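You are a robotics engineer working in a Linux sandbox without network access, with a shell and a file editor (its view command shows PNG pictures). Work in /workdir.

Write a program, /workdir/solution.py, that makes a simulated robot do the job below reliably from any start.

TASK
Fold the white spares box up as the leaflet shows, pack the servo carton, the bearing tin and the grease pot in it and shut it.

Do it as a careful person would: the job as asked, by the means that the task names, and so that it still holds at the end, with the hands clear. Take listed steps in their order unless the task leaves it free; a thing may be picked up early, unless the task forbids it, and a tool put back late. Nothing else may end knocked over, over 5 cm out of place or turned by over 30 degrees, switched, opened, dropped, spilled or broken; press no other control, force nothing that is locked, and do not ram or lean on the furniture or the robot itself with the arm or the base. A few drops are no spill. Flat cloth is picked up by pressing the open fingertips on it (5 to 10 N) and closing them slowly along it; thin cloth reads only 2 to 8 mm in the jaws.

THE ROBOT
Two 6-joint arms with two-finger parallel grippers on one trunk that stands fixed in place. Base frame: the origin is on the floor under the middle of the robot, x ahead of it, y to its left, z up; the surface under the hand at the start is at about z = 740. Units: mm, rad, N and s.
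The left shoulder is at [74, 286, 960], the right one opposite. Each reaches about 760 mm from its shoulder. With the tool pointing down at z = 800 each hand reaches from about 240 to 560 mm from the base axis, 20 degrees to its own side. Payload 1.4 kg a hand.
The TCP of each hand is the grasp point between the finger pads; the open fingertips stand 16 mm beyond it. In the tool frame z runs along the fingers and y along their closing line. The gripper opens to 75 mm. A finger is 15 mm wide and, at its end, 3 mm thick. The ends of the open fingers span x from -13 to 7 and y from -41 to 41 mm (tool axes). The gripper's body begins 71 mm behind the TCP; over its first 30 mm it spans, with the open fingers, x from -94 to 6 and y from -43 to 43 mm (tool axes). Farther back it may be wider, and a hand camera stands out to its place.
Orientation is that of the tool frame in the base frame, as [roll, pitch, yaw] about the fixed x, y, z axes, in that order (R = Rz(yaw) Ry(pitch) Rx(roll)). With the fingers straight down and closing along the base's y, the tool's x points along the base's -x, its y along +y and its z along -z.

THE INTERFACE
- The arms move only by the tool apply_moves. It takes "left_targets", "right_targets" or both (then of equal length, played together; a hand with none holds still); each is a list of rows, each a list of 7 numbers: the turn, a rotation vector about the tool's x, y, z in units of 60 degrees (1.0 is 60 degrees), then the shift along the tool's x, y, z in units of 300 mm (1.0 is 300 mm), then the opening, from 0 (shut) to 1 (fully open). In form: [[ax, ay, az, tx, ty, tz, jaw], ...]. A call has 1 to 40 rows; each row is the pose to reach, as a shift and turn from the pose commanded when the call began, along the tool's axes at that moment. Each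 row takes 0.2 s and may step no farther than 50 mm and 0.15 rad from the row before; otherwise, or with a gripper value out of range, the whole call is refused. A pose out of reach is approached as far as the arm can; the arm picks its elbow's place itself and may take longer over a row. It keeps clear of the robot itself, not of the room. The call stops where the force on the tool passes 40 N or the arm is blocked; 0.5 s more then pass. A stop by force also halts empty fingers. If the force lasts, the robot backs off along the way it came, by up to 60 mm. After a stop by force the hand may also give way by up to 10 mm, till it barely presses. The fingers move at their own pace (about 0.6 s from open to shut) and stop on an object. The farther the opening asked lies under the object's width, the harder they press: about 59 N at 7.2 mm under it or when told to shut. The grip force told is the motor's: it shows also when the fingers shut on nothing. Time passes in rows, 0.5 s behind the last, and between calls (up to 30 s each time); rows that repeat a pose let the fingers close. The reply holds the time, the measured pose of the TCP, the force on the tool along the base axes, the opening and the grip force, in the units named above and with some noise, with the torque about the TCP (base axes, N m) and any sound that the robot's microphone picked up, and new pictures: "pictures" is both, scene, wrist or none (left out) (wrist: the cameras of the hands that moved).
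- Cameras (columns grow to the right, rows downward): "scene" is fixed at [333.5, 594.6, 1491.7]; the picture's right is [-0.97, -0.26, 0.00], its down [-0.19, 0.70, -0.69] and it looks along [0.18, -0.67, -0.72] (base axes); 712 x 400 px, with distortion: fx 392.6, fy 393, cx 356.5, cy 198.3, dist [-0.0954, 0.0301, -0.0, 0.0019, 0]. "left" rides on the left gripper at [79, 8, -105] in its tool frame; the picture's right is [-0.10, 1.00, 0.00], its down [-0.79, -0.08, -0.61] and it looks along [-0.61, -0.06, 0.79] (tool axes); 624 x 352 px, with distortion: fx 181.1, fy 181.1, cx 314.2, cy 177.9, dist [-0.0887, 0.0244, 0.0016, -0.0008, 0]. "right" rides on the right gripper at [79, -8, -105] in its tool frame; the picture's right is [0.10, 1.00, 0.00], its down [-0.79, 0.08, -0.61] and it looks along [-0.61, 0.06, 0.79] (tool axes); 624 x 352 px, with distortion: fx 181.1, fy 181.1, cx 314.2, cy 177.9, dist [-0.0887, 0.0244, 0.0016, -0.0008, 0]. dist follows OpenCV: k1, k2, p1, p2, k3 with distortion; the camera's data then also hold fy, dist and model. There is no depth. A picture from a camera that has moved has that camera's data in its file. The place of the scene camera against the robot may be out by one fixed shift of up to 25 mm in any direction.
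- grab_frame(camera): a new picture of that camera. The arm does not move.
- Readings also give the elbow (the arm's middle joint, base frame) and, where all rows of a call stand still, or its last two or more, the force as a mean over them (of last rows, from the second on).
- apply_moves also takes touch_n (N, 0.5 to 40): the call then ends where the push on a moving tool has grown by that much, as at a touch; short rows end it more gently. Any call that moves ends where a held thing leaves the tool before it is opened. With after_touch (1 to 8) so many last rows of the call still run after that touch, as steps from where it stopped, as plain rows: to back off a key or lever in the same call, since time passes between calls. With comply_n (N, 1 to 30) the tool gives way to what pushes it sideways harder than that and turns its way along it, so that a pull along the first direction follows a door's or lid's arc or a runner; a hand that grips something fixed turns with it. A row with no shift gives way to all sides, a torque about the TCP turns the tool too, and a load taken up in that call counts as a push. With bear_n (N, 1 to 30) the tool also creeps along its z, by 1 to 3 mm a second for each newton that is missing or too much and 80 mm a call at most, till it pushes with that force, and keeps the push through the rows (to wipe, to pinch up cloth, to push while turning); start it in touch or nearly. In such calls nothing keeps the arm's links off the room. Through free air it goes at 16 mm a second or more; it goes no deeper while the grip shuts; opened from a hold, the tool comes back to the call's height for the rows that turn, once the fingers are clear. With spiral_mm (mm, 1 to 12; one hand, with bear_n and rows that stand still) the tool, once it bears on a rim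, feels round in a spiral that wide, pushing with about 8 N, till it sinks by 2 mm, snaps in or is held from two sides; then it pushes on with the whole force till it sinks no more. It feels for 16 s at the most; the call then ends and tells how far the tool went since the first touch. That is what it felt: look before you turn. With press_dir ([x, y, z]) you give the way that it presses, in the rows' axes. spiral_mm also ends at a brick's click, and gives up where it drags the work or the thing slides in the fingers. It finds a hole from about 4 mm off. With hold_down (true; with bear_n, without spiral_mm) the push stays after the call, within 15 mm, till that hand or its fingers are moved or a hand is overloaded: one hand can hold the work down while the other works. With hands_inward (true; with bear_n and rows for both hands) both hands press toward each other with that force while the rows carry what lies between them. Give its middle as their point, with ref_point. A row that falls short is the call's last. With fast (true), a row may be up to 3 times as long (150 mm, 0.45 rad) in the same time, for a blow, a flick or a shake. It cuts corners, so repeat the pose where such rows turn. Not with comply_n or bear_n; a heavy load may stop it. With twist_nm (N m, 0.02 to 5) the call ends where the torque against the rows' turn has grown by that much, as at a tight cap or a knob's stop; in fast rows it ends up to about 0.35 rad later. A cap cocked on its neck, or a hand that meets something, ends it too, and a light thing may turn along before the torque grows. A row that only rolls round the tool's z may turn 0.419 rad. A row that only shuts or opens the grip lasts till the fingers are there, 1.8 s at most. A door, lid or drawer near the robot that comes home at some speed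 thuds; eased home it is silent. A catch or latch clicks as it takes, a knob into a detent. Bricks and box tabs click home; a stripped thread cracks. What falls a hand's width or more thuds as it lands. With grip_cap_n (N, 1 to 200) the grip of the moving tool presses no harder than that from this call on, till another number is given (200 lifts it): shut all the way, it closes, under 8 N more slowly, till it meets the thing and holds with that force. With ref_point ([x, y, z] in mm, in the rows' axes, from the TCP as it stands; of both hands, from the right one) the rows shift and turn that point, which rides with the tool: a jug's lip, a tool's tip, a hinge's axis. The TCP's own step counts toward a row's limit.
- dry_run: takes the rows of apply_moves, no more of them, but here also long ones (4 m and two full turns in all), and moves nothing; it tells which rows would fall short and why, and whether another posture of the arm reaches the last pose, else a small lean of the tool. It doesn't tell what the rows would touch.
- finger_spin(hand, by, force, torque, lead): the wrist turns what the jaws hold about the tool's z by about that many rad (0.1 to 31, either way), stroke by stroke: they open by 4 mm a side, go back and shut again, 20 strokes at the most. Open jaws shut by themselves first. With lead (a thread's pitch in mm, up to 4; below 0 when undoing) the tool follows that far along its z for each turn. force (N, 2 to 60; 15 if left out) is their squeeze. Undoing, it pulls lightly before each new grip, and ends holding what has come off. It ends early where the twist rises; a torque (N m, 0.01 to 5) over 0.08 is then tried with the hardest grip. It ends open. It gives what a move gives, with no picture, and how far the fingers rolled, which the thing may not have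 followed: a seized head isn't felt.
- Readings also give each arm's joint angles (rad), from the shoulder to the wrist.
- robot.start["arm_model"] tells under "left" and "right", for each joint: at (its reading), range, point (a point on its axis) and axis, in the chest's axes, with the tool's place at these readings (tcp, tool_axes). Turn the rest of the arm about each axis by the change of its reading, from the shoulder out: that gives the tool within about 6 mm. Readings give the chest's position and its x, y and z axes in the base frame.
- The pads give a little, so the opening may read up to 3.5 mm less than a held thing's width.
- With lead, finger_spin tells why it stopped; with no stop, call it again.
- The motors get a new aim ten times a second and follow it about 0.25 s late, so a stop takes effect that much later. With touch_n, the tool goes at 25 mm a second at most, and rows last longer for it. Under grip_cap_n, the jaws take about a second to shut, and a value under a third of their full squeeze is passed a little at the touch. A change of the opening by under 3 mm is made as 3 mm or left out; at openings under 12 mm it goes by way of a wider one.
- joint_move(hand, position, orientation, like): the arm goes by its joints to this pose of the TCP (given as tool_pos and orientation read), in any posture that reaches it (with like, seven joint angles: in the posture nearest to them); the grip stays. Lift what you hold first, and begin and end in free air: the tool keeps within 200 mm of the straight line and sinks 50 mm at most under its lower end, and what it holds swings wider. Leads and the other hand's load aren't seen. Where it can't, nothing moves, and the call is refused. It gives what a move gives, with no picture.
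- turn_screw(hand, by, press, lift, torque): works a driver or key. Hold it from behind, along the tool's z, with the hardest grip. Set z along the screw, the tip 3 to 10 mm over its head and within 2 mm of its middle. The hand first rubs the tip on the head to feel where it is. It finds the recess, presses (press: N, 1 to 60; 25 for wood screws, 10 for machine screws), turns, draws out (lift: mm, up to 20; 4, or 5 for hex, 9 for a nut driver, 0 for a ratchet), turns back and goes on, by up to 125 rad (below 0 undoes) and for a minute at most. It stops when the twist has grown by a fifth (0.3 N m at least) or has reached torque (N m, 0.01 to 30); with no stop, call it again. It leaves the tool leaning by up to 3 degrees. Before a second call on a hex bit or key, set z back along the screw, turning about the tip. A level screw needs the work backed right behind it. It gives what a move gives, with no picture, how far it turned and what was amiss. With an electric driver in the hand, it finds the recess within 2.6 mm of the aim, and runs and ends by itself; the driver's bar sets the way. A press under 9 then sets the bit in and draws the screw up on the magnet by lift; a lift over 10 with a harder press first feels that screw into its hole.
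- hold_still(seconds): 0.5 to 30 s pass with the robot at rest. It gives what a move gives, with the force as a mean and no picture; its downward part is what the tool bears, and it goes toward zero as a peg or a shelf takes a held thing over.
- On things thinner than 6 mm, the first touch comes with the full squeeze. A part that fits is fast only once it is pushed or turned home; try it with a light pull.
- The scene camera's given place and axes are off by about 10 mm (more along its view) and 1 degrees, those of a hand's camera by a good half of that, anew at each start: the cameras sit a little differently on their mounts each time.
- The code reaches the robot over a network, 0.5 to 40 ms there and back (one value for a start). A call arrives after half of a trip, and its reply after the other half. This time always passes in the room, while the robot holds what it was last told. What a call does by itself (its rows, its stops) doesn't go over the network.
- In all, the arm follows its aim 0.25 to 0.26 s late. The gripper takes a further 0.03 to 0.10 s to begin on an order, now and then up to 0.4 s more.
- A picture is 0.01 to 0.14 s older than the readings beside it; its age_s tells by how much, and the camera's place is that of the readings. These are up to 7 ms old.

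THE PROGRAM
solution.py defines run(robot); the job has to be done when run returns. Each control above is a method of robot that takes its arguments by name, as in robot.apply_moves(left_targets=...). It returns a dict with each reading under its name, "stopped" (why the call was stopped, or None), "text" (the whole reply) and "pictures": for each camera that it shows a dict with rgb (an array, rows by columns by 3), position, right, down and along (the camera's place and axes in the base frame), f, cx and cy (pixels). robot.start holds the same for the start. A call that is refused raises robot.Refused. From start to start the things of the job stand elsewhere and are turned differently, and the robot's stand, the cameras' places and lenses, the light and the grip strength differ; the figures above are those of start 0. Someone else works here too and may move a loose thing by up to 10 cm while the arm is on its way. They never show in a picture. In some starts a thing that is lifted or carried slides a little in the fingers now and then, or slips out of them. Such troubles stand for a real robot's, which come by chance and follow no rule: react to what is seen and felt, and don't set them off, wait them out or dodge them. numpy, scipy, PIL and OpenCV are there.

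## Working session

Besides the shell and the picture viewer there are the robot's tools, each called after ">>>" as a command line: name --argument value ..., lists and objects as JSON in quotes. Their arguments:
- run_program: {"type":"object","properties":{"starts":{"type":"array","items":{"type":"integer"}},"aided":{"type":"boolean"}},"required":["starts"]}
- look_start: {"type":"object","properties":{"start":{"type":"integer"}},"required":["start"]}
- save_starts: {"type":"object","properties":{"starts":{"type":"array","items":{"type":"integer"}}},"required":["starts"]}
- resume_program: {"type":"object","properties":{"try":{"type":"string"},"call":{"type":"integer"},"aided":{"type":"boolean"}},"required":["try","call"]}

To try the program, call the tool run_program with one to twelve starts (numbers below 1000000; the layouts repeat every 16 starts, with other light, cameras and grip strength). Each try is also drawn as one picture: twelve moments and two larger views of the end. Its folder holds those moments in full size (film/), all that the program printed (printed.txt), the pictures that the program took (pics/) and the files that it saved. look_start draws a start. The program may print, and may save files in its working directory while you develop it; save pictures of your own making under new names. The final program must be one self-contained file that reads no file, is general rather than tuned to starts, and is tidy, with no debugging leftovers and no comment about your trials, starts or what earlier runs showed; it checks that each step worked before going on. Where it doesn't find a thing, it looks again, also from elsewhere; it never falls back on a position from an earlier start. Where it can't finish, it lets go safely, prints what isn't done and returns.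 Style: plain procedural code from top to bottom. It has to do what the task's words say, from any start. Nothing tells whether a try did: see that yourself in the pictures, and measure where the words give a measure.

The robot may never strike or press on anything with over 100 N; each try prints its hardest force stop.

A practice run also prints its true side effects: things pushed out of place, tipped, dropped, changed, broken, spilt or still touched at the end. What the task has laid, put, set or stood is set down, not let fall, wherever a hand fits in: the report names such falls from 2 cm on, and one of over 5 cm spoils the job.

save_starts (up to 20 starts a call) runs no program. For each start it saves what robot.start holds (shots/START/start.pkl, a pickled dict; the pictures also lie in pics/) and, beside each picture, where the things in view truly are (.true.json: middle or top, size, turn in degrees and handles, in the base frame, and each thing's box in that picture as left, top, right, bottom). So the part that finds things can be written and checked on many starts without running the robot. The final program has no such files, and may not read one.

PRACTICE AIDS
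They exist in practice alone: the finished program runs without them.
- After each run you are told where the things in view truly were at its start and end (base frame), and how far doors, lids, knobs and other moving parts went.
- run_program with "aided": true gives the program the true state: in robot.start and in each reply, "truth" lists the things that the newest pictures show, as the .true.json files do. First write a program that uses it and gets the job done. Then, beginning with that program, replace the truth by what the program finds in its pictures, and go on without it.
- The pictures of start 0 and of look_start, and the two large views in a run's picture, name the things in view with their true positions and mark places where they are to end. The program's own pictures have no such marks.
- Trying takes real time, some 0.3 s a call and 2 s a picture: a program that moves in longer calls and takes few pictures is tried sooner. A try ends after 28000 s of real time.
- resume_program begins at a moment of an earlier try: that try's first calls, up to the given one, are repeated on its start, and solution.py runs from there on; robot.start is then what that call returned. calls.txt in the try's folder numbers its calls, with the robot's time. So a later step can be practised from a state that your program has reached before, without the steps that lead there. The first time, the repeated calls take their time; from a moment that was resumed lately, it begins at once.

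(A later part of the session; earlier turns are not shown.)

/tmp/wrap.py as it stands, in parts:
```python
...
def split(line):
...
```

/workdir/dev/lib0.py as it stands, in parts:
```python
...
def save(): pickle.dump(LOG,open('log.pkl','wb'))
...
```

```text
truly, at the start (base frame, mm): white spares box middle [290.0, 185.0, 741.0], turned -12.0 degrees; servo carton middle [476.0, -71.0, 750.0], turned 76.0 degrees; white spares box inside top [291.0, 187.0, 743.0], turned -12.0 degrees; bearing tin middle [482.0, -259.0, 749.0], turned 123.0 degrees; grease pot middle [361.0, -94.0, 750.0], turned -64.0 degrees; white spares box right side middle [405.0, 160.0, 741.0], turned to 0.0 degrees (shut 90.0, open 0.0); white spares box back wall middle [311.0, 283.0, 741.0], turned to -0.0 degrees (shut 90.0, open 0.0); white spares box right back ear middle [425.0, 258.0, 741.0], turned to 0.0 degrees (shut 90.0, open 0.0); white spares box front wall middle [269.0, 88.0, 741.0], turned to -0.0 degrees (shut 90.0, open 0.0); white spares box right front ear middle [384.0, 63.0, 741.0], turned to -0.0 degrees (shut 90.0, open 0.0); white spares box wall top middle [263.0, 59.0, 741.0], turned to -0.0 degrees (shut 90.0, open 0.0); white spares box left side middle [176.0, 210.0, 741.0], turned to -0.0 degrees (shut 90.0, open 0.0); white spares box inner wall middle [257.0, 32.0, 741.0], turned to -0.0 degrees (shut 90.0, open 0.0); white spares box lid middle [331.0, 375.0, 741.0], turned to 0.0 degrees (shut 90.0, open 0.0); white spares box right lid wing middle [436.0, 356.0, 741.0], turned to 0.0 degrees (shut 90.0, open 0.0); white spares box left back ear middle [197.0, 307.0, 741.0], turned to 0.0 degrees (shut 90.0, open 0.0)
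truly, at the end (base frame, mm): white spares box middle [446.0, -5.0, 741.0], turned -91.0 degrees; white spares box right side middle [444.0, -96.0, 767.0], turned to 90.0 degrees (shut 90.0, open 0.0); white spares box left side middle [448.0, 87.0, 767.0], turned to 90.1 degrees (shut 90.0, open 0.0); white spares box wall top middle [375.0, -3.0, 793.0], turned to 81.3 degrees (shut 90.0, open 0.0); white spares box front wall middle [372.0, -3.0, 767.0], turned to 89.5 degrees (shut 90.0, open 0.0); white spares box inner wall middle [379.0, -3.0, 768.0], turned to 97.8 degrees (shut 90.0, open 0.0); white spares box lid flap middle [387.0, -3.0, 764.0], turned to 102.4 degrees (shut 90.0, open 0.0); white spares box lid middle [450.0, -5.0, 789.0], turned to 92.5 degrees (shut 90.0, open 0.0); white spares box back wall middle [520.0, -7.0, 767.0], turned to 90.7 degrees (shut 90.0, open 0.0); taped cardboard box middle [760.0, -320.0, 800.0], turned -94.0 degrees; leaflet middle [720.0, 109.0, 873.0], turned -86.0 degrees
truly, parts that move: white spares box right side turns from 90 (shut) to 0 (open) degrees: 0 at the start, 0 to 137.1 on the way, 90 at the end; white spares box back wall turns from 90 (shut) to 0 (open) degrees: -0 at the start, -0.3 to 90.7 on the way, 90.7 at the end; white spares box right back ear turns from 90 (shut) to 0 (open) degrees: 0 at the start, -5 to 172 on the way, 98.4 at the end; white spares box front wall turns from 90 (shut) to 0 (open) degrees: -0 at the start, -0.2 to 90.8 on the way, 89.5 at the end; white spares box right front ear turns from 90 (shut) to 0 (open) degrees: -0 at the start, -5.1 to 162.6 on the way, 89.6 at the end; white spares box wall top turns from 90 (shut) to 0 (open) degrees: -0 at the start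, -0.1 to 98.4 on the way, 81.3 at the end; white spares box left side turns from 90 (shut) to 0 (open) degrees: -0 at the start, -0 to 135.7 on the way, 90.1 at the end; white spares box inner wall turns from 90 (shut) to 0 (open) degrees: -0 at the start, -3.3 to 108.8 on the way, 97.8 at the end
The box is folded, packed and shut.

start 216: the program ran to its end; ended at 1060 s after 648 calls; force stops 0; side effects: none; picture: runs/080_start216/film.png
truly, at the start (base frame, mm): white spares box middle [400.0, 97.0, 741.0], turned 35.0 degrees; servo carton middle [304.0, -236.0, 750.0], turned -103.0 degrees; white spares box inside top [399.0, 98.0, 743.0], turned 35.0 degrees; bearing tin middle [241.0, -132.0, 749.0], turned -80.0 degrees; grease pot middle [447.0, -189.0, 750.0], turned 170.0 degrees; white spares box left side middle [304.0, 30.0, 741.0], turned to 0.0 degrees (shut 90.0, open 0.0); white spares box left back ear middle [247.0, 112.0, 741.0], turned to 0.0 degrees (shut 90.0, open 0.0); white spares box back wall middle [343.0, 179.0, 741.0], turned to -0.0 degrees (shut 90.0, open 0.0); white spares box left front ear middle [361.0, -52.0, 741.0], turned to -0.0 degrees (shut 90.0, open 0.0); white spares box left lid wing middle [200.0, 198.0, 741.0], turned to 0.0 degrees (shut 90.0, open 0.0); white spares box front wall middle [457.0, 15.0, 741.0], turned to -0.0 degrees (shut 90.0, open 0.0); white spares box lid middle [289.0, 256.0, 741.0], turned to -0.0 degrees (shut 90.0, open 0.0); white spares box wall top middle [473.0, -9.0, 741.0], turned to -0.0 degrees (shut 90.0, open 0.0); white spares box inner wall middle [489.0, -32.0, 741.0], turned to -0.0 degrees (shut 90.0, open 0.0); white spares box right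 side middle [496.0, 163.0, 741.0], turned to -0.0 degrees (shut 90.0, open 0.0); white spares box right back ear middle [440.0, 245.0, 741.0], turned to 0.0 degrees (shut 90.0, open 0.0)
truly, at the end (base frame, mm): white spares box middle [463.0, -25.0, 741.0], turned -98.0 degrees; white spares box right side middle [451.0, -115.0, 767.0], turned to 90.1 degrees (shut 90.0, open 0.0); white spares box left side middle [475.0, 66.0, 767.0], turned to 90.1 degrees (shut 90.0, open 0.0); white spares box wall top middle [393.0, -15.0, 793.0], turned to 82.2 degrees (shut 90.0, open 0.0); white spares box inner wall middle [397.0, -16.0, 768.0], turned to 97.0 degrees (shut 90.0, open 0.0); white spares box front wall middle [390.0, -15.0, 767.0], turned to 89.5 degrees (shut 90.0, open 0.0); white spares box lid middle [468.0, -25.0, 789.0], turned to 92.5 degrees (shut 90.0, open 0.0); white spares box lid flap middle [405.0, -17.0, 764.0], turned to 101.9 degrees (shut 90.0, open 0.0); white spares box back wall middle [537.0, -34.0, 767.0], turned to 90.7 degrees (shut 90.0, open 0.0); leaflet middle [738.0, 145.0, 873.0], turned -89.0 degrees
truly, parts that move: white spares box left side turns from 90 (shut) to 0 (open) degrees: 0 at the start, 0 to 138.7 on the way, 90.1 at the end; white spares box left back ear turns from 90 (shut) to 0 (open) degrees: 0 at the start, -8.4 to 172 on the way, 98.9 at the end; white spares box back wall turns from 90 (shut) to 0 (open) degrees: -0 at the start, -0.1 to 90.7 on the way, 90.7 at the end; white spares box left front ear turns from 90 (shut) to 0 (open) degrees: -0 at the start, -8.4 to 149 on the way, 89.6 at the end; white spares box left lid wing turns from 90 (shut) to 0 (open) degrees: 0 at the start, -0.6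 to 90.7 on the way, 88 at the end; white spares box front wall turns from 90 (shut) to 0 (open) degrees: -0 at the start, -0.5 to 90.5 on the way, 89.5 at the end; white spares box lid turns from 90 (shut) to 0 (open) degrees: -0 at the start, -0.1 to 92.5 on the way, 92.5 at the end; white spares box wall top turns from 90 (shut) to 0 (open) degrees: -0 at the start, -0.1 to 97.4 on the way, 82.2 at the end
The box is folded, packed and shut.

start 217: the program ran to its end; ended at 1060 s after 660 calls; force stops 0; side effects: none; picture: runs/080_start217/film.png
truly, at the start (base frame, mm): white spares box middle [446.0, 177.0, 741.0], turned -11.0 degrees; servo carton middle [516.0, -150.0, 750.0], turned 79.0 degrees; white spares box inside top [447.0, 179.0, 743.0], turned -11.0 degrees; bearing tin middle [404.0, -118.0, 749.0], turned -38.0 degrees; grease pot middle [314.0, -112.0, 750.0], turned -77.0 degrees; white spares box left front ear middle [312.0, 102.0, 741.0], turned to -0.0 degrees (shut 90.0, open 0.0); white spares box left side middle [331.0, 201.0, 741.0], turned to 0.0 degrees (shut 90.0, open 0.0); white spares box front wall middle [427.0, 80.0, 741.0], turned to -0.0 degrees (shut 90.0, open 0.0); white spares box inner wall middle [415.0, 23.0, 741.0], turned to -0.0 degrees (shut 90.0, open 0.0); white spares box wall top middle [421.0, 51.0, 741.0], turned to -0.0 degrees (shut 90.0, open 0.0); white spares box left back ear middle [351.0, 298.0, 741.0], turned to 0.0 degrees (shut 90.0, open 0.0); white spares box back wall middle [466.0, 275.0, 741.0], turned to -0.0 degrees (shut 90.0, open 0.0); white spares box right front ear middle [541.0, 56.0, 741.0], turned to -0.0 degrees (shut 90.0, open 0.0);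 white spares box right side middle [561.0, 154.0, 741.0], turned to 0.0 degrees (shut 90.0, open 0.0); white spares box left lid wing middle [381.0, 392.0, 741.0], turned to 0.0 degrees (shut 90.0, open 0.0); white spares box lid middle [485.0, 368.0, 741.0], turned to 0.0 degrees (shut 90.0, open 0.0)
truly, at the end (base frame, mm): white spares box middle [442.0, -7.0, 741.0], turned -92.0 degrees; white spares box right side middle [438.0, -98.0, 767.0], turned to 90.1 degrees (shut 90.0, open 0.0); white spares box left side middle [446.0, 85.0, 767.0], turned to 90.1 degrees (shut 90.0, open 0.0); white spares box wall top middle [371.0, -4.0, 793.0], turned to 82.1 degrees (shut 90.0, open 0.0); white spares box front wall middle [368.0, -4.0, 767.0], turned to 89.5 degrees (shut 90.0, open 0.0); white spares box inner wall middle [375.0, -4.0, 768.0], turned to 97.0 degrees (shut 90.0, open 0.0); white spares box lid middle [446.0, -7.0, 789.0], turned to 92.4 degrees (shut 90.0, open 0.0); white spares box back wall middle [516.0, -10.0, 767.0], turned to 90.8 degrees (shut 90.0, open 0.0); leaflet middle [724.0, 125.0, 873.0], turned -93.0 degrees
truly, parts that move: white spares box left front ear turns from 90 (shut) to 0 (open) degrees: -0 at the start, -10.4 to 144.4 on the way, 89.6 at the end; white spares box left side turns from 90 (shut) to 0 (open) degrees: 0 at the start, 0 to 139.6 on the way, 90.1 at the end; white spares box front wall turns from 90 (shut) to 0 (open) degrees: -0 at the start, -0.3 to 91.1 on the way, 89.5 at the end; white spares box inner wall turns from 90 (shut) to 0 (open) degrees: -0 at the start, -0 to 109.8 on the way, 97 at the end; white spares box wall top turns from 90 (shut) to 0 (open) degrees: -0 at the start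, -0.1 to 97.2 on the way, 82.1 at the end; white spares box left back ear turns from 90 (shut) to 0 (open) degrees: 0 at the start, -10.4 to 172 on the way, 99.7 at the end; white spares box back wall turns from 90 (shut) to 0 (open) degrees: -0 at the start, -0.1 to 90.8 on the way, 90.8 at the end; white spares box right front ear turns from 90 (shut) to 0 (open) degrees: -0 at the start, -9.5 to 151.9 on the way, 89.6 at the end
The box is folded, packed and shut.

start 218: the program ran to its end; ended at 1029 s after 629 calls; force stops 0; side effects: none; picture: runs/080_start218/film.png
truly, at the start (base frame, mm): white spares box middle [320.0, 136.0, 741.0], turned 31.0 degrees; servo carton middle [342.0, -252.0, 750.0], turned -135.0 degrees; white spares box inside top [320.0, 138.0, 743.0], turned 31.0 degrees; bearing tin middle [257.0, -127.0, 749.0], turned -80.0 degrees; grease pot middle [465.0, -140.0, 750.0], turned -166.0 degrees; white spares box left side middle [220.0, 76.0, 741.0], turned to 0.0 degrees (shut 90.0, open 0.0); white spares box inner wall middle [402.0, 2.0, 741.0], turned to -0.0 degrees (shut 90.0, open 0.0); white spares box left front ear middle [272.0, -10.0, 741.0], turned to -0.0 degrees (shut 90.0, open 0.0); white spares box wall top middle [387.0, 27.0, 741.0], turned to -0.0 degrees (shut 90.0, open 0.0); white spares box front wall middle [372.0, 51.0, 741.0], turned to -0.0 degrees (shut 90.0, open 0.0); white spares box left back ear middle [169.0, 160.0, 741.0], turned to 0.0 degrees (shut 90.0, open 0.0); white spares box back wall middle [269.0, 222.0, 741.0], turned to -0.0 degrees (shut 90.0, open 0.0); white spares box right side middle [421.0, 197.0, 741.0], turned to -0.0 degrees (shut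 90.0, open 0.0); white spares box left lid wing middle [127.0, 250.0, 741.0], turned to 0.0 degrees (shut 90.0, open 0.0); white spares box right front ear middle [472.0, 112.0, 741.0], turned to -0.0 degrees (shut 90.0, open 0.0); white spares box lid middle [219.0, 302.0, 741.0], turned to -0.0 degrees (shut 90.0, open 0.0)
truly, at the end (base frame, mm): white spares box middle [441.0, -15.0, 741.0], turned -93.0 degrees; white spares box right side middle [436.0, -106.0, 767.0], turned to 90.1 degrees (shut 90.0, open 0.0); white spares box left side middle [445.0, 77.0, 767.0], turned to 90.1 degrees (shut 90.0, open 0.0); white spares box wall top middle [370.0, -11.0, 793.0], turned to 82.2 degrees (shut 90.0, open 0.0); white spares box front wall middle [366.0, -11.0, 767.0], turned to 89.5 degrees (shut 90.0, open 0.0); white spares box inner wall middle [374.0, -11.0, 768.0], turned to 96.9 degrees (shut 90.0, open 0.0); white spares box lid middle [445.0, -15.0, 789.0], turned to 92.4 degrees (shut 90.0, open 0.0); leaflet middle [687.0, 205.0, 873.0], turned -96.0 degrees; white spares box back wall middle [514.0, -18.0, 767.0], turned to 90.8 degrees (shut 90.0, open 0.0)
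truly, parts that move: white spares box left side turns from 90 (shut) to 0 (open) degrees: 0 at the start, 0 to 138.3 on the way, 90.1 at the end; white spares box inner wall turns from 90 (shut) to 0 (open) degrees: -0 at the start, -0 to 109.1 on the way, 96.9 at the end; white spares box left front ear turns from 90 (shut) to 0 (open) degrees: -0 at the start, -7.6 to 150.9 on the way, 89.6 at the end; white spares box wall top turns from 90 (shut) to 0 (open) degrees: -0 at the start, -0.1 to 97.1 on the way, 82.2 at the end; white spares box front wall turns from 90 (shut) to 0 (open) degrees: -0 at the start, -0.3 to 91 on the way, 89.5 at the end; white spares box left back ear turns from 90 (shut) to 0 (open) degrees: 0 at the start, -7.6 to 172 on the way, 99.6 at the end; white spares box back wall turns from 90 (shut) to 0 (open) degrees: -0 at the start, -0.1 to 90.8 on the way, 90.8 at the end; white spares box right side turns from 90 (shut) to 0 (open) degrees: -0 at the start, -0 to 138.7 on the way, 90.1 at the end
The box is folded, packed and shut.

start 219: the program ran to its end; ended at 1105 s after 680 calls; force stops 0; side effects: none; picture: runs/080_start219/film.png
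truly, at the start (base frame, mm): white spares box middle [417.0, 243.0, 741.0], turned 165.0 degrees; servo carton middle [337.0, -155.0, 750.0], turned 55.0 degrees; white spares box inside top [416.0, 242.0, 743.0], turned 165.0 degrees; bearing tin middle [254.0, -87.0, 749.0], turned 87.0 degrees; grease pot middle [475.0, -170.0, 750.0], turned -22.0 degrees; white spares box lid flap middle [342.0, -31.0, 741.0], turned to 0.0 degrees (shut 90.0, open 0.0); white spares box lid middle [366.0, 56.0, 741.0], turned to 0.0 degrees (shut 90.0, open 0.0); white spares box right side middle [304.0, 274.0, 741.0], turned to 0.0 degrees (shut 90.0, open 0.0); white spares box left lid wing middle [468.0, 25.0, 741.0], turned to 0.0 degrees (shut 90.0, open 0.0); white spares box right lid wing middle [262.0, 81.0, 741.0], turned to 0.0 degrees (shut 90.0, open 0.0); white spares box right back ear middle [278.0, 178.0, 741.0], turned to 0.0 degrees (shut 90.0, open 0.0); white spares box back wall middle [390.0, 147.0, 741.0], turned to -0.0 degrees (shut 90.0, open 0.0); white spares box right front ear middle [330.0, 371.0, 741.0], turned to -0.0 degrees (shut 90.0, open 0.0); white spares box front wall middle [443.0, 340.0, 741.0], turned to -0.0 degrees (shut 90.0, open 0.0); white spares box wall top middle [450.0, 368.0, 741.0], turned to -0.0 degrees (shut 90.0, open 0.0); white spares box left side middle [530.0, 213.0, 741.0], turned to 0.0 degrees (shut 90.0, open 0.0)
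truly, at the end (base frame, mm): white spares box left side middle [458.0, 110.0, 767.0], turned to 90.0 degrees (shut 90.0, open 0.0); white spares box right side middle [465.0, -73.0, 767.0], turned to 90.0 degrees (shut 90.0, open 0.0); white spares box wall top middle [390.0, 16.0, 793.0], turned to 81.9 degrees (shut 90.0, open 0.0); white spares box front wall middle [387.0, 16.0, 767.0], turned to 89.5 degrees (shut 90.0, open 0.0); white spares box inner wall middle [394.0, 16.0, 768.0], turned to 97.3 degrees (shut 90.0, open 0.0); white spares box lid middle [466.0, 19.0, 789.0], turned to 92.3 degrees (shut 90.0, open 0.0); white spares box back wall middle [535.0, 21.0, 767.0], turned to 90.7 degrees (shut 90.0, open 0.0); leaflet middle [709.0, 102.0, 873.0], turned -108.0 degrees
truly, parts that move: white spares box lid flap turns from 90 (shut) to 0 (open) degrees: 0 at the start, 0 to 169.3 on the way, 99.6 at the end; white spares box lid turns from 90 (shut) to 0 (open) degrees: 0 at the start, -0.3 to 92.3 on the way, 92.3 at the end; white spares box right side turns from 90 (shut) to 0 (open) degrees: 0 at the start, 0 to 137.5 on the way, 90 at the end; white spares box left lid wing turns from 90 (shut) to 0 (open) degrees: 0 at the start, -0.3 to 89.5 on the way, 88 at the end; white spares box right lid wing turns from 90 (shut) to 0 (open) degrees: 0 at the start, 0 to 96.2 on the way, 88 at the end; white spares box right back ear turns from 90 (shut) to 0 (open) degrees: 0 at the start, -5.9 to 172 on the way, 99.3 at the end; white spares box back wall turns from 90 (shut) to 0 (open) degrees: -0 at the start, -1.1 to 90.7 on the way, 90.7 at the end; white spares box right front ear turns from 90 (shut) to 0 (open) degrees: -0 at the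 start, -5.9 to 148.3 on the way, 89.6 at the end
While trying to move the servo carton aside: a move ended early: stopped in row 5 (right hand): the held thing left the tool; the commanded pose is now the measured one
The box is folded, packed and shut.

start 220: the program ran to its end; ended at 979 s after 598 calls; force stops 0; side effects: none; picture: runs/080_start220/film.png
truly, at the start (base frame, mm): white spares box middle [438.0, 121.0, 741.0], turned -4.0 degrees; servo carton middle [333.0, -188.0, 750.0], turned 3.0 degrees; white spares box inside top [438.0, 123.0, 743.0], turned -4.0 degrees; bearing tin middle [474.0, -195.0, 749.0], turned 97.0 degrees; grease pot middle [477.0, -122.0, 750.0], turned -127.0 degrees; white spares box left side middle [321.0, 129.0, 741.0], turned to 0.0 degrees (shut 90.0, open 0.0); white spares box left front ear middle [314.0, 29.0, 741.0], turned to -0.0 degrees (shut 90.0, open 0.0); white spares box left back ear middle [328.0, 228.0, 741.0], turned to 0.0 degrees (shut 90.0, open 0.0); white spares box front wall middle [431.0, 21.0, 741.0], turned to -0.0 degrees (shut 90.0, open 0.0); white spares box wall top middle [429.0, -7.0, 741.0], turned to -0.0 degrees (shut 90.0, open 0.0); white spares box inner wall middle [427.0, -36.0, 741.0], turned to -0.0 degrees (shut 90.0, open 0.0); white spares box back wall middle [445.0, 220.0, 741.0], turned to -0.0 degrees (shut 90.0, open 0.0); white spares box left lid wing middle [345.0, 325.0, 741.0], turned to 0.0 degrees (shut 90.0, open 0.0); white spares box right side middle [554.0, 113.0, 741.0], turned to 0.0 degrees (shut 90.0, open 0.0); white spares box right front ear middle [547.0, 13.0, 741.0], turned to -0.0 degrees (shut 90.0,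 open 0.0); white spares box lid middle [451.0, 315.0, 741.0], turned to 0.0 degrees (shut 90.0, open 0.0)
truly, at the end (base frame, mm): white spares box middle [427.0, -6.0, 741.0], turned -92.0 degrees; white spares box right side middle [423.0, -97.0, 767.0], turned to 90.0 degrees (shut 90.0, open 0.0); white spares box left side middle [430.0, 86.0, 767.0], turned to 90.0 degrees (shut 90.0, open 0.0); white spares box wall top middle [356.0, -3.0, 793.0], turned to 81.9 degrees (shut 90.0, open 0.0); white spares box inner wall middle [359.0, -4.0, 768.0], turned to 97.2 degrees (shut 90.0, open 0.0); white spares box front wall middle [352.0, -3.0, 767.0], turned to 89.5 degrees (shut 90.0, open 0.0); white spares box lid middle [431.0, -6.0, 789.0], turned to 92.4 degrees (shut 90.0, open 0.0); white spares box back wall middle [500.0, -8.0, 767.0], turned to 90.7 degrees (shut 90.0, open 0.0)
truly, parts that move: white spares box left side turns from 90 (shut) to 0 (open) degrees: 0 at the start, 0 to 139.4 on the way, 90 at the end; white spares box left front ear turns from 90 (shut) to 0 (open) degrees: -0 at the start, -9.9 to 137.7 on the way, 89.6 at the end; white spares box left back ear turns from 90 (shut) to 0 (open) degrees: 0 at the start, -9.9 to 172 on the way, 97.8 at the end; white spares box front wall turns from 90 (shut) to 0 (open) degrees: -0 at the start, -0.2 to 90.5 on the way, 89.5 at the end; white spares box wall top turns from 90 (shut) to 0 (open) degrees: -0 at the start, -0.1 to 97.1 on the way, 81.9 at the end; white spares box inner wall turns from 90 (shut) to 0 (open) degrees: -0 at the start, -0 to 109.7 on the way, 97.2 at the end; white spares box back wall turns from 90 (shut) to 0 (open) degrees: -0 at the start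, -0.3 to 90.7 on the way, 90.7 at the end; white spares box left lid wing turns from 90 (shut) to 0 (open) degrees: 0 at the start, -0.2 to 90.6 on the way, 88 at the end
The box is folded, packed and shut.

start 221: the program ran to its end; ended at 995 s after 616 calls; force stops 0; side effects: none; picture: runs/080_start221/film.png
truly, at the start (base frame, mm): white spares box middle [455.0, 145.0, 741.0], turned 32.0 degrees; servo carton middle [309.0, -126.0, 750.0], turned 170.0 degrees; white spares box inside top [454.0, 146.0, 743.0], turned 32.0 degrees; bearing tin middle [441.0, -116.0, 749.0], turned -53.0 degrees; grease pot middle [563.0, -260.0, 750.0], turned -136.0 degrees; white spares box left back ear middle [303.0, 166.0, 741.0], turned to 0.0 degrees (shut 90.0, open 0.0); white spares box left side middle [356.0, 82.0, 741.0], turned to 0.0 degrees (shut 90.0, open 0.0); white spares box back wall middle [401.0, 229.0, 741.0], turned to -0.0 degrees (shut 90.0, open 0.0); white spares box left lid wing middle [259.0, 254.0, 741.0], turned to 0.0 degrees (shut 90.0, open 0.0); white spares box left front ear middle [409.0, -2.0, 741.0], turned to -0.0 degrees (shut 90.0, open 0.0); white spares box lid middle [350.0, 309.0, 741.0], turned to -0.0 degrees (shut 90.0, open 0.0); white spares box front wall middle [508.0, 61.0, 741.0], turned to -0.0 degrees (shut 90.0, open 0.0); white spares box wall top middle [524.0, 36.0, 741.0], turned to -0.0 degrees (shut 90.0, open 0.0); white spares box inner wall middle [539.0, 12.0, 741.0], turned to -0.0 degrees (shut 90.0, open 0.0); white spares box right back ear middle [500.0, 291.0, 741.0], turned to 0.0 degrees (shut 90.0, open 0.0); white spares box right side middle [553.0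, 208.0, 741.0], turned to 0.0 degrees (shut 90.0, open 0.0)
truly, at the end (base frame, mm): white spares box middle [436.0, -17.0, 741.0], turned -94.0 degrees; white spares box right side middle [429.0, -109.0, 767.0], turned to 90.0 degrees (shut 90.0, open 0.0); white spares box right lid wing middle [432.0, -105.0, 769.0], turned to 88.0 degrees (shut 90.0, open 0.0); white spares box left side middle [442.0, 74.0, 767.0], turned to 90.0 degrees (shut 90.0, open 0.0); white spares box wall top middle [365.0, -12.0, 793.0], turned to 80.7 degrees (shut 90.0, open 0.0); white spares box inner wall middle [369.0, -12.0, 768.0], turned to 98.4 degrees (shut 90.0, open 0.0); white spares box front wall middle [362.0, -12.0, 767.0], turned to 89.5 degrees (shut 90.0, open 0.0); white spares box lid flap middle [377.0, -13.0, 764.0], turned to 102.6 degrees (shut 90.0, open 0.0); white spares box lid middle [440.0, -18.0, 789.0], turned to 92.6 degrees (shut 90.0, open 0.0); white spares box back wall middle [509.0, -23.0, 767.0], turned to 90.7 degrees (shut 90.0, open 0.0)
truly, parts that move: white spares box left back ear turns from 90 (shut) to 0 (open) degrees: 0 at the start, -10.9 to 172 on the way, 98.2 at the end; white spares box left side turns from 90 (shut) to 0 (open) degrees: 0 at the start, 0 to 139.9 on the way, 90 at the end; white spares box back wall turns from 90 (shut) to 0 (open) degrees: -0 at the start, -0.4 to 90.7 on the way, 90.7 at the end; white spares box left lid wing turns from 90 (shut) to 0 (open) degrees: 0 at the start, -0.4 to 93.3 on the way, 88 at the end; white spares box left front ear turns from 90 (shut) to 0 (open) degrees: -0 at the start, -10.9 to 145 on the way, 89.6 at the end; white spares box lid turns from 90 (shut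) to 0 (open) degrees: -0 at the start, -0.7 to 92.6 on the way, 92.6 at the end; white spares box front wall turns from 90 (shut) to 0 (open) degrees: -0 at the start, -0.3 to 91 on the way, 89.5 at the end; white spares box wall top turns from 90 (shut) to 0 (open) degrees: -0 at the start, -0.1 to 95.5 on the way, 80.7 at the end
The box is folded, packed and shut.

start 222: the program ran to its end; ended at 1029 s after 635 calls; force stops 2, the hardest at 40 N; side effects: none; picture: runs/080_start222/film.png
truly, at the start (base frame, mm): white spares box middle [424.0, 61.0, 741.0], turned 8.0 degrees; servo carton middle [335.0, -195.0, 750.0], turned 60.0 degrees; white spares box inside top [424.0, 63.0, 743.0], turned 8.0 degrees; bearing tin middle [350.0, -319.0, 749.0], turned 143.0 degrees; grease pot middle [445.0, -208.0, 750.0], turned 8.0 degrees; white spares box left side middle [308.0, 45.0, 741.0], turned to 0.0 degrees (shut 90.0, open 0.0); white spares box left back ear middle [295.0, 143.0, 741.0], turned to 0.0 degrees (shut 90.0, open 0.0); white spares box left front ear middle [322.0, -54.0, 741.0], turned to -0.0 degrees (shut 90.0, open 0.0); white spares box inner wall middle [446.0, -94.0, 741.0], turned to -0.0 degrees (shut 90.0, open 0.0); white spares box wall top middle [442.0, -66.0, 741.0], turned to -0.0 degrees (shut 90.0, open 0.0); white spares box back wall middle [410.0, 160.0, 741.0], turned to -0.0 degrees (shut 90.0, open 0.0); white spares box front wall middle [438.0, -38.0, 741.0], turned to -0.0 degrees (shut 90.0, open 0.0); white spares box left lid wing middle [291.0, 242.0, 741.0], turned to 0.0 degrees (shut 90.0, open 0.0); white spares box lid middle [397.0, 253.0, 741.0], turned to 0.0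 degrees (shut 90.0, open 0.0); white spares box right side middle [540.0, 77.0, 741.0], turned to 0.0 degrees (shut 90.0, open 0.0); white spares box right back ear middle [526.0, 176.0, 741.0], turned to 0.0 degrees (shut 90.0, open 0.0)
truly, at the end (base frame, mm): white spares box middle [435.0, -32.0, 741.0], turned -97.0 degrees; white spares box right side middle [424.0, -122.0, 767.0], turned to 90.0 degrees (shut 90.0, open 0.0); white spares box left side middle [445.0, 59.0, 767.0], turned to 90.0 degrees (shut 90.0, open 0.0); white spares box left lid wing middle [447.0, 55.0, 769.0], turned to 88.0 degrees (shut 90.0, open 0.0); white spares box wall top middle [364.0, -23.0, 793.0], turned to 82.1 degrees (shut 90.0, open 0.0); white spares box inner wall middle [368.0, -24.0, 768.0], turned to 97.0 degrees (shut 90.0, open 0.0); white spares box front wall middle [361.0, -23.0, 767.0], turned to 89.5 degrees (shut 90.0, open 0.0); white spares box lid middle [439.0, -32.0, 789.0], turned to 92.3 degrees (shut 90.0, open 0.0); white spares box back wall middle [508.0, -40.0, 767.0], turned to 90.7 degrees (shut 90.0, open 0.0)
truly, parts that move: white spares box left side turns from 90 (shut) to 0 (open) degrees: 0 at the start, 0 to 139.1 on the way, 90 at the end; white spares box left back ear turns from 90 (shut) to 0 (open) degrees: 0 at the start, -9.3 to 172 on the way, 98.6 at the end; white spares box left front ear turns from 90 (shut) to 0 (open) degrees: -0 at the start, -9.3 to 146.9 on the way, 89.6 at the end; white spares box inner wall turns from 90 (shut) to 0 (open) degrees: -0 at the start, -0 to 107.7 on the way, 97 at the end; white spares box wall top turns from 90 (shut) to 0 (open) degrees: -0 at the start, -0.1 to 98 on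 the way, 82.1 at the end; white spares box back wall turns from 90 (shut) to 0 (open) degrees: -0 at the start, -0.2 to 90.7 on the way, 90.7 at the end; white spares box front wall turns from 90 (shut) to 0 (open) degrees: -0 at the start, -0.2 to 90.5 on the way, 89.5 at the end; white spares box left lid wing turns from 90 (shut) to 0 (open) degrees: 0 at the start, 0 to 94.9 on the way, 88 at the end
While trying to fold up side wall -1: a move ended early: stopped in row 2 (right hand): the force on the tool passed its limit at 40 N (the readings are from after the stop); the commanded pose is now the measured one
While trying to lift the edge of the front: a move ended early: stopped in row 9 (right hand): the force on the tool passed its limit at 40 N (the readings are from after the stop); the commanded pose is now the measured one
The box is folded, packed and shut.

start 226: the program ran to its end; ended at 1023 s after 631 calls; force stops 0; side effects: none; picture: runs/080_start226/film.png
truly, at the start (base frame, mm): white spares box middle [468.0, 12.0, 741.0], turned -21.0 degrees; servo carton middle [484.0, -246.0, 750.0], turned -7.0 degrees; white spares box inside top [468.0, 14.0, 743.0], turned -21.0 degrees; bearing tin middle [387.0, -312.0, 749.0], turned 52.0 degrees; grease pot middle [383.0, -173.0, 750.0], turned -117.0 degrees; white spares box left side middle [358.0, 53.0, 741.0], turned to 0.0 degrees (shut 90.0, open 0.0); white spares box left front ear middle [323.0, -41.0, 741.0], turned to -0.0 degrees (shut 90.0, open 0.0); white spares box left back ear middle [393.0, 146.0, 741.0], turned to 0.0 degrees (shut 90.0, open 0.0); white spares box front wall middle [433.0, -81.0, 741.0], turned to -0.0 degrees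 (shut 90.0, open 0.0); white spares box inner wall middle [413.0, -135.0, 741.0], turned to -0.0 degrees (shut 90.0, open 0.0); white spares box wall top middle [423.0, -108.0, 741.0], turned to -0.0 degrees (shut 90.0, open 0.0); white spares box back wall middle [503.0, 106.0, 741.0], turned to -0.0 degrees (shut 90.0, open 0.0); white spares box left lid wing middle [437.0, 234.0, 741.0], turned to 0.0 degrees (shut 90.0, open 0.0); white spares box right front ear middle [542.0, -123.0, 741.0], turned to -0.0 degrees (shut 90.0, open 0.0); white spares box lid middle [536.0, 194.0, 741.0], turned to 0.0 degrees (shut 90.0, open 0.0); white spares box right side middle [578.0, -29.0, 741.0], turned to 0.0 degrees (shut 90.0, open 0.0)
truly, at the end (base frame, mm): white spares box middle [446.0, -15.0, 741.0], turned -93.0 degrees; white spares box right side middle [441.0, -107.0, 767.0], turned to 90.1 degrees (shut 90.0, open 0.0); white spares box left side middle [452.0, 76.0, 767.0], turned to 90.1 degrees (shut 90.0, open 0.0); white spares box left front ear middle [379.0, 51.0, 767.0], turned to 89.6 degrees (shut 90.0, open 0.0); white spares box wall top middle [375.0, -11.0, 793.0], turned to 81.7 degrees (shut 90.0, open 0.0); white spares box front wall middle [372.0, -11.0, 767.0], turned to 89.5 degrees (shut 90.0, open 0.0); white spares box inner wall middle [379.0, -11.0, 768.0], turned to 97.4 degrees (shut 90.0, open 0.0); white spares box lid flap middle [387.0, -12.0, 764.0], turned to 101.2 degrees (shut 90.0, open 0.0); white spares box lid middle [451.0, -16.0, 789.0], turned to 92.4 degrees (shut 90.0, open 0.0); white spares box back wall middle [520.0, -20.0, 767.0], turned to 90.8 degrees (shut 90.0, open 0.0)
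truly, parts that move: white spares box left side turns from 90 (shut) to 0 (open) degrees: 0 at the start, 0 to 136.5 on the way, 90.1 at the end; white spares box left front ear turns from 90 (shut) to 0 (open) degrees: -0 at the start, -3.9 to 147.1 on the way, 89.6 at the end; white spares box left back ear turns from 90 (shut) to 0 (open) degrees: 0 at the start, -3.9 to 172 on the way, 99.5 at the end; white spares box front wall turns from 90 (shut) to 0 (open) degrees: -0 at the start, -0.3 to 91.2 on the way, 89.5 at the end; white spares box inner wall turns from 90 (shut) to 0 (open) degrees: -0 at the start, -0.3 to 110.8 on the way, 97.4 at the end; white spares box wall top turns from 90 (shut) to 0 (open) degrees: -0 at the start, -0.1 to 97.5 on the way, 81.7 at the end; white spares box back wall turns from 90 (shut) to 0 (open) degrees: -0 at the start, -0.2 to 90.8 on the way, 90.8 at the end; white spares box left lid wing turns from 90 (shut) to 0 (open) degrees: 0 at the start, -1.4 to 91.5 on the way, 88 at the end
The box is folded, packed and shut.
```

```bash
cd /workdir; ls runs/080_start212 runs/080_start212/film; ls runs/080_start212/pics | grep png | tail -22; tail -75 runs/080_start212/calls.txt | cut -c1-150
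```

```text
runs/080_start212:
calls.txt
film
film.png
pics
printed.txt
solution.py

runs/080_start212/film:
00_0s.png
01_31s.png
02_78s.png
03_116s.png
04_167s.png
05_236s.png
06_370s.png
07_511s.png
08_636s.png
09_745s.png
10_919s.png
11_1037s.png
523_left.png
525_right.png
548_left.png
550_right.png
571_left.png
573_right.png
584_left.png
586_right.png
597_left.png
600_right.png
604_right.png
607_right.png
611_right.png
620_right.png
630_right.png
638_right.png
641_left.png
643_right.png
675_left.png
677_right.png
691_left.png
693_right.png
562 902.3 s apply_moves
563 905.2 s apply_moves
564 906.2 s hold_still
565 906.2 s grab_frame
566 908.8 s apply_moves
567 910.5 s apply_moves
568 917.4 s apply_moves
569 918.5 s apply_moves
570 920.1 s apply_moves
571 921.8 s apply_moves
572 924.0 s apply_moves
573 925.0 s hold_still
574 925.0 s grab_frame
575 927.6 s apply_moves
576 929.3 s apply_moves
577 935.4 s apply_moves
578 936.5 s apply_moves
579 938.3 s apply_moves
580 939.4 s apply_moves
581 940.4 s hold_still
582 940.4 s grab_frame
583 943.8 s apply_moves
584 944.9 s hold_still
585 944.9 s grab_frame
586 945.9 s hold_still
587 945.9 s grab_frame
588 947.8 s apply_moves
589 949.0 s apply_moves
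590 950.7 s apply_moves
591 952.5 s apply_moves
592 955.9 s apply_moves
593 960.7 s apply_moves
594 962.1 s apply_moves
595 963.6 s apply_moves
596 964.6 s apply_moves
597 967.0 s apply_moves
598 967.7 s apply_moves
599 968.5 s apply_moves
600 969.8 s apply_moves
601 971.2 s apply_moves
602 973.4 s apply_moves
603 974.8 s apply_moves
604 976.7 s apply_moves
605 981.7 s apply_moves
606 983.0 s apply_moves
607 984.4 s apply_moves
608 985.8 s apply_moves
609 986.9 s apply_moves
610 988.1 s apply_moves
611 989.2 s apply_moves
612 990.2 s apply_moves
613 992.2 s apply_moves
614 994.0 s apply_moves
615 995.4 s apply_moves
616 999.0 s apply_moves
617 1000.0 s hold_still
618 1000.0 s grab_frame
619 1001.1 s hold_still
620 1001.1 s grab_frame
621 1007.0 s apply_moves
622 1009.8 s apply_moves
623 1011.8 s apply_moves
624 1012.9 s apply_moves
625 1014.3 s apply_moves
626 1015.4 s apply_moves
627 1016.8 s apply_moves
628 1017.9 s apply_moves
629 1022.9 s apply_moves
630 1024.7 s apply_moves
631 1028.5 s apply_moves
632 1029.5 s hold_still
633 1029.5 s grab_frame
634 1030.5 s hold_still
635 1030.5 s grab_frame
636 1036.7 s apply_moves
```

View /workdir/runs/080_start219/film.png

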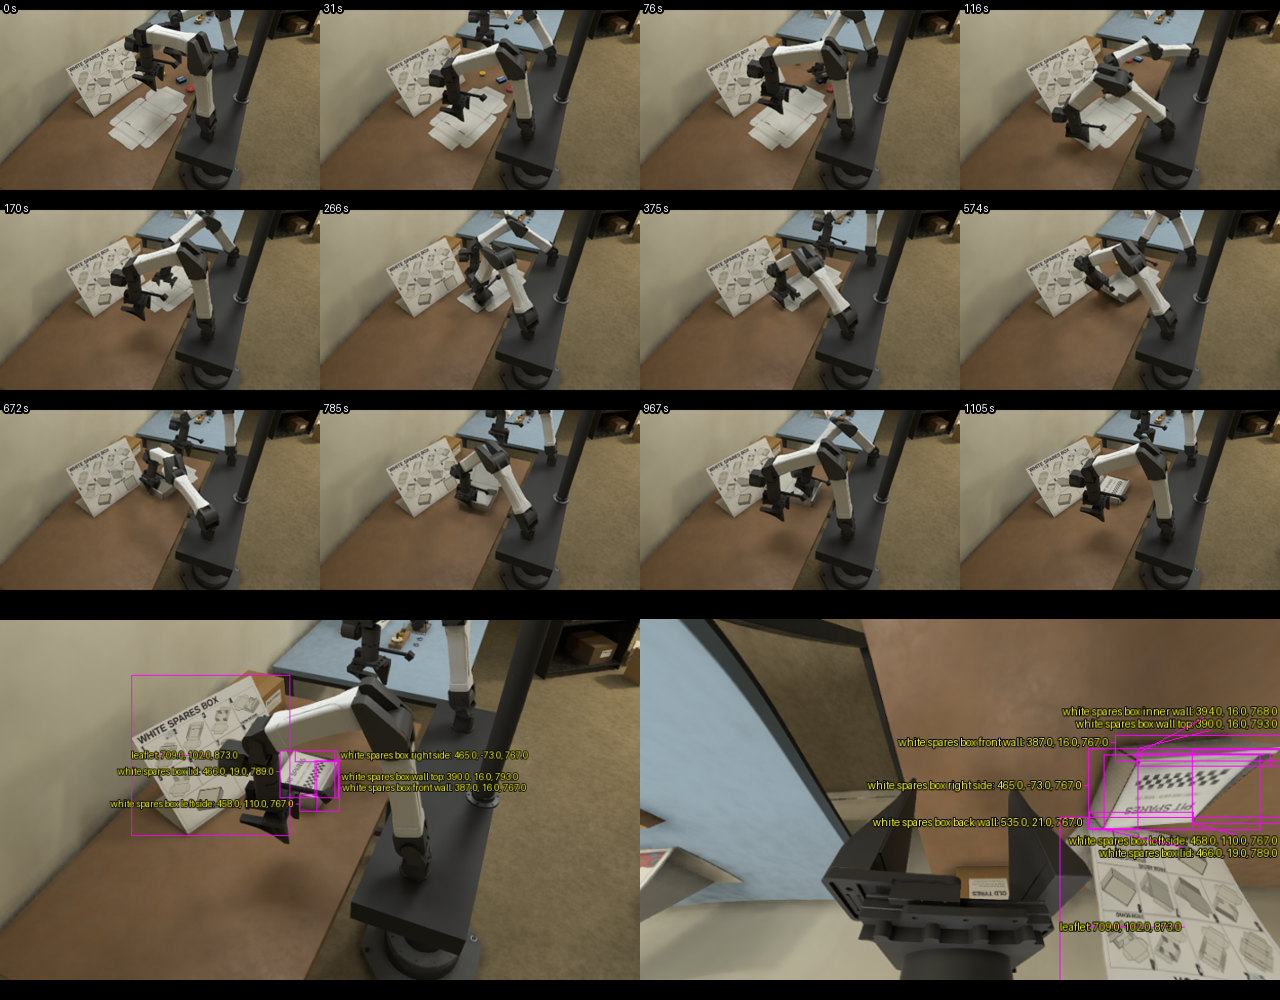

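```bash
cd /workdir && cat > dev/endmos.py <<'E'
import sys,glob,os,re
from PIL import Image, ImageDraw
run=sys.argv[1]
dirs=sorted(glob.glob('/workdir/runs/%03d_start*'%int(run)))
for kind in ('pack','end'):
    tiles=[]
    for d in dirs:
        pics=sorted(glob.glob(d+'/pics/*.png'),key=lambda p:int(os.path.basename(p).split('_')[0]))
        names=[os.path.basename(p) for p in pics]
        if kind=='pack':
            k=max(i for i in range(1,len(names)) if 'right' in names[i] and 'right' in names[i-1])
        else:
            k=max(i for i in range(len(names)) if 'left' in names[i])
        im=Image.open(pics[k]).convert('RGB').crop((112,0,512,300))
        ImageDraw.Draw(im).text((4,4),d.split('start')[1]+' '+names[k],fill=(255,255,0))
        tiles.append(im)
    W=Image.new('RGB',(1600,300*((len(tiles)+3)//4)))
    for i,t in enumerate(tiles): W.paste(t,(400*(i%4),300*(i//4)))
    W.save('/workdir/pics/%s.png'%kind)
E
python3 dev/endmos.py 80
```

```text
(no output)
```

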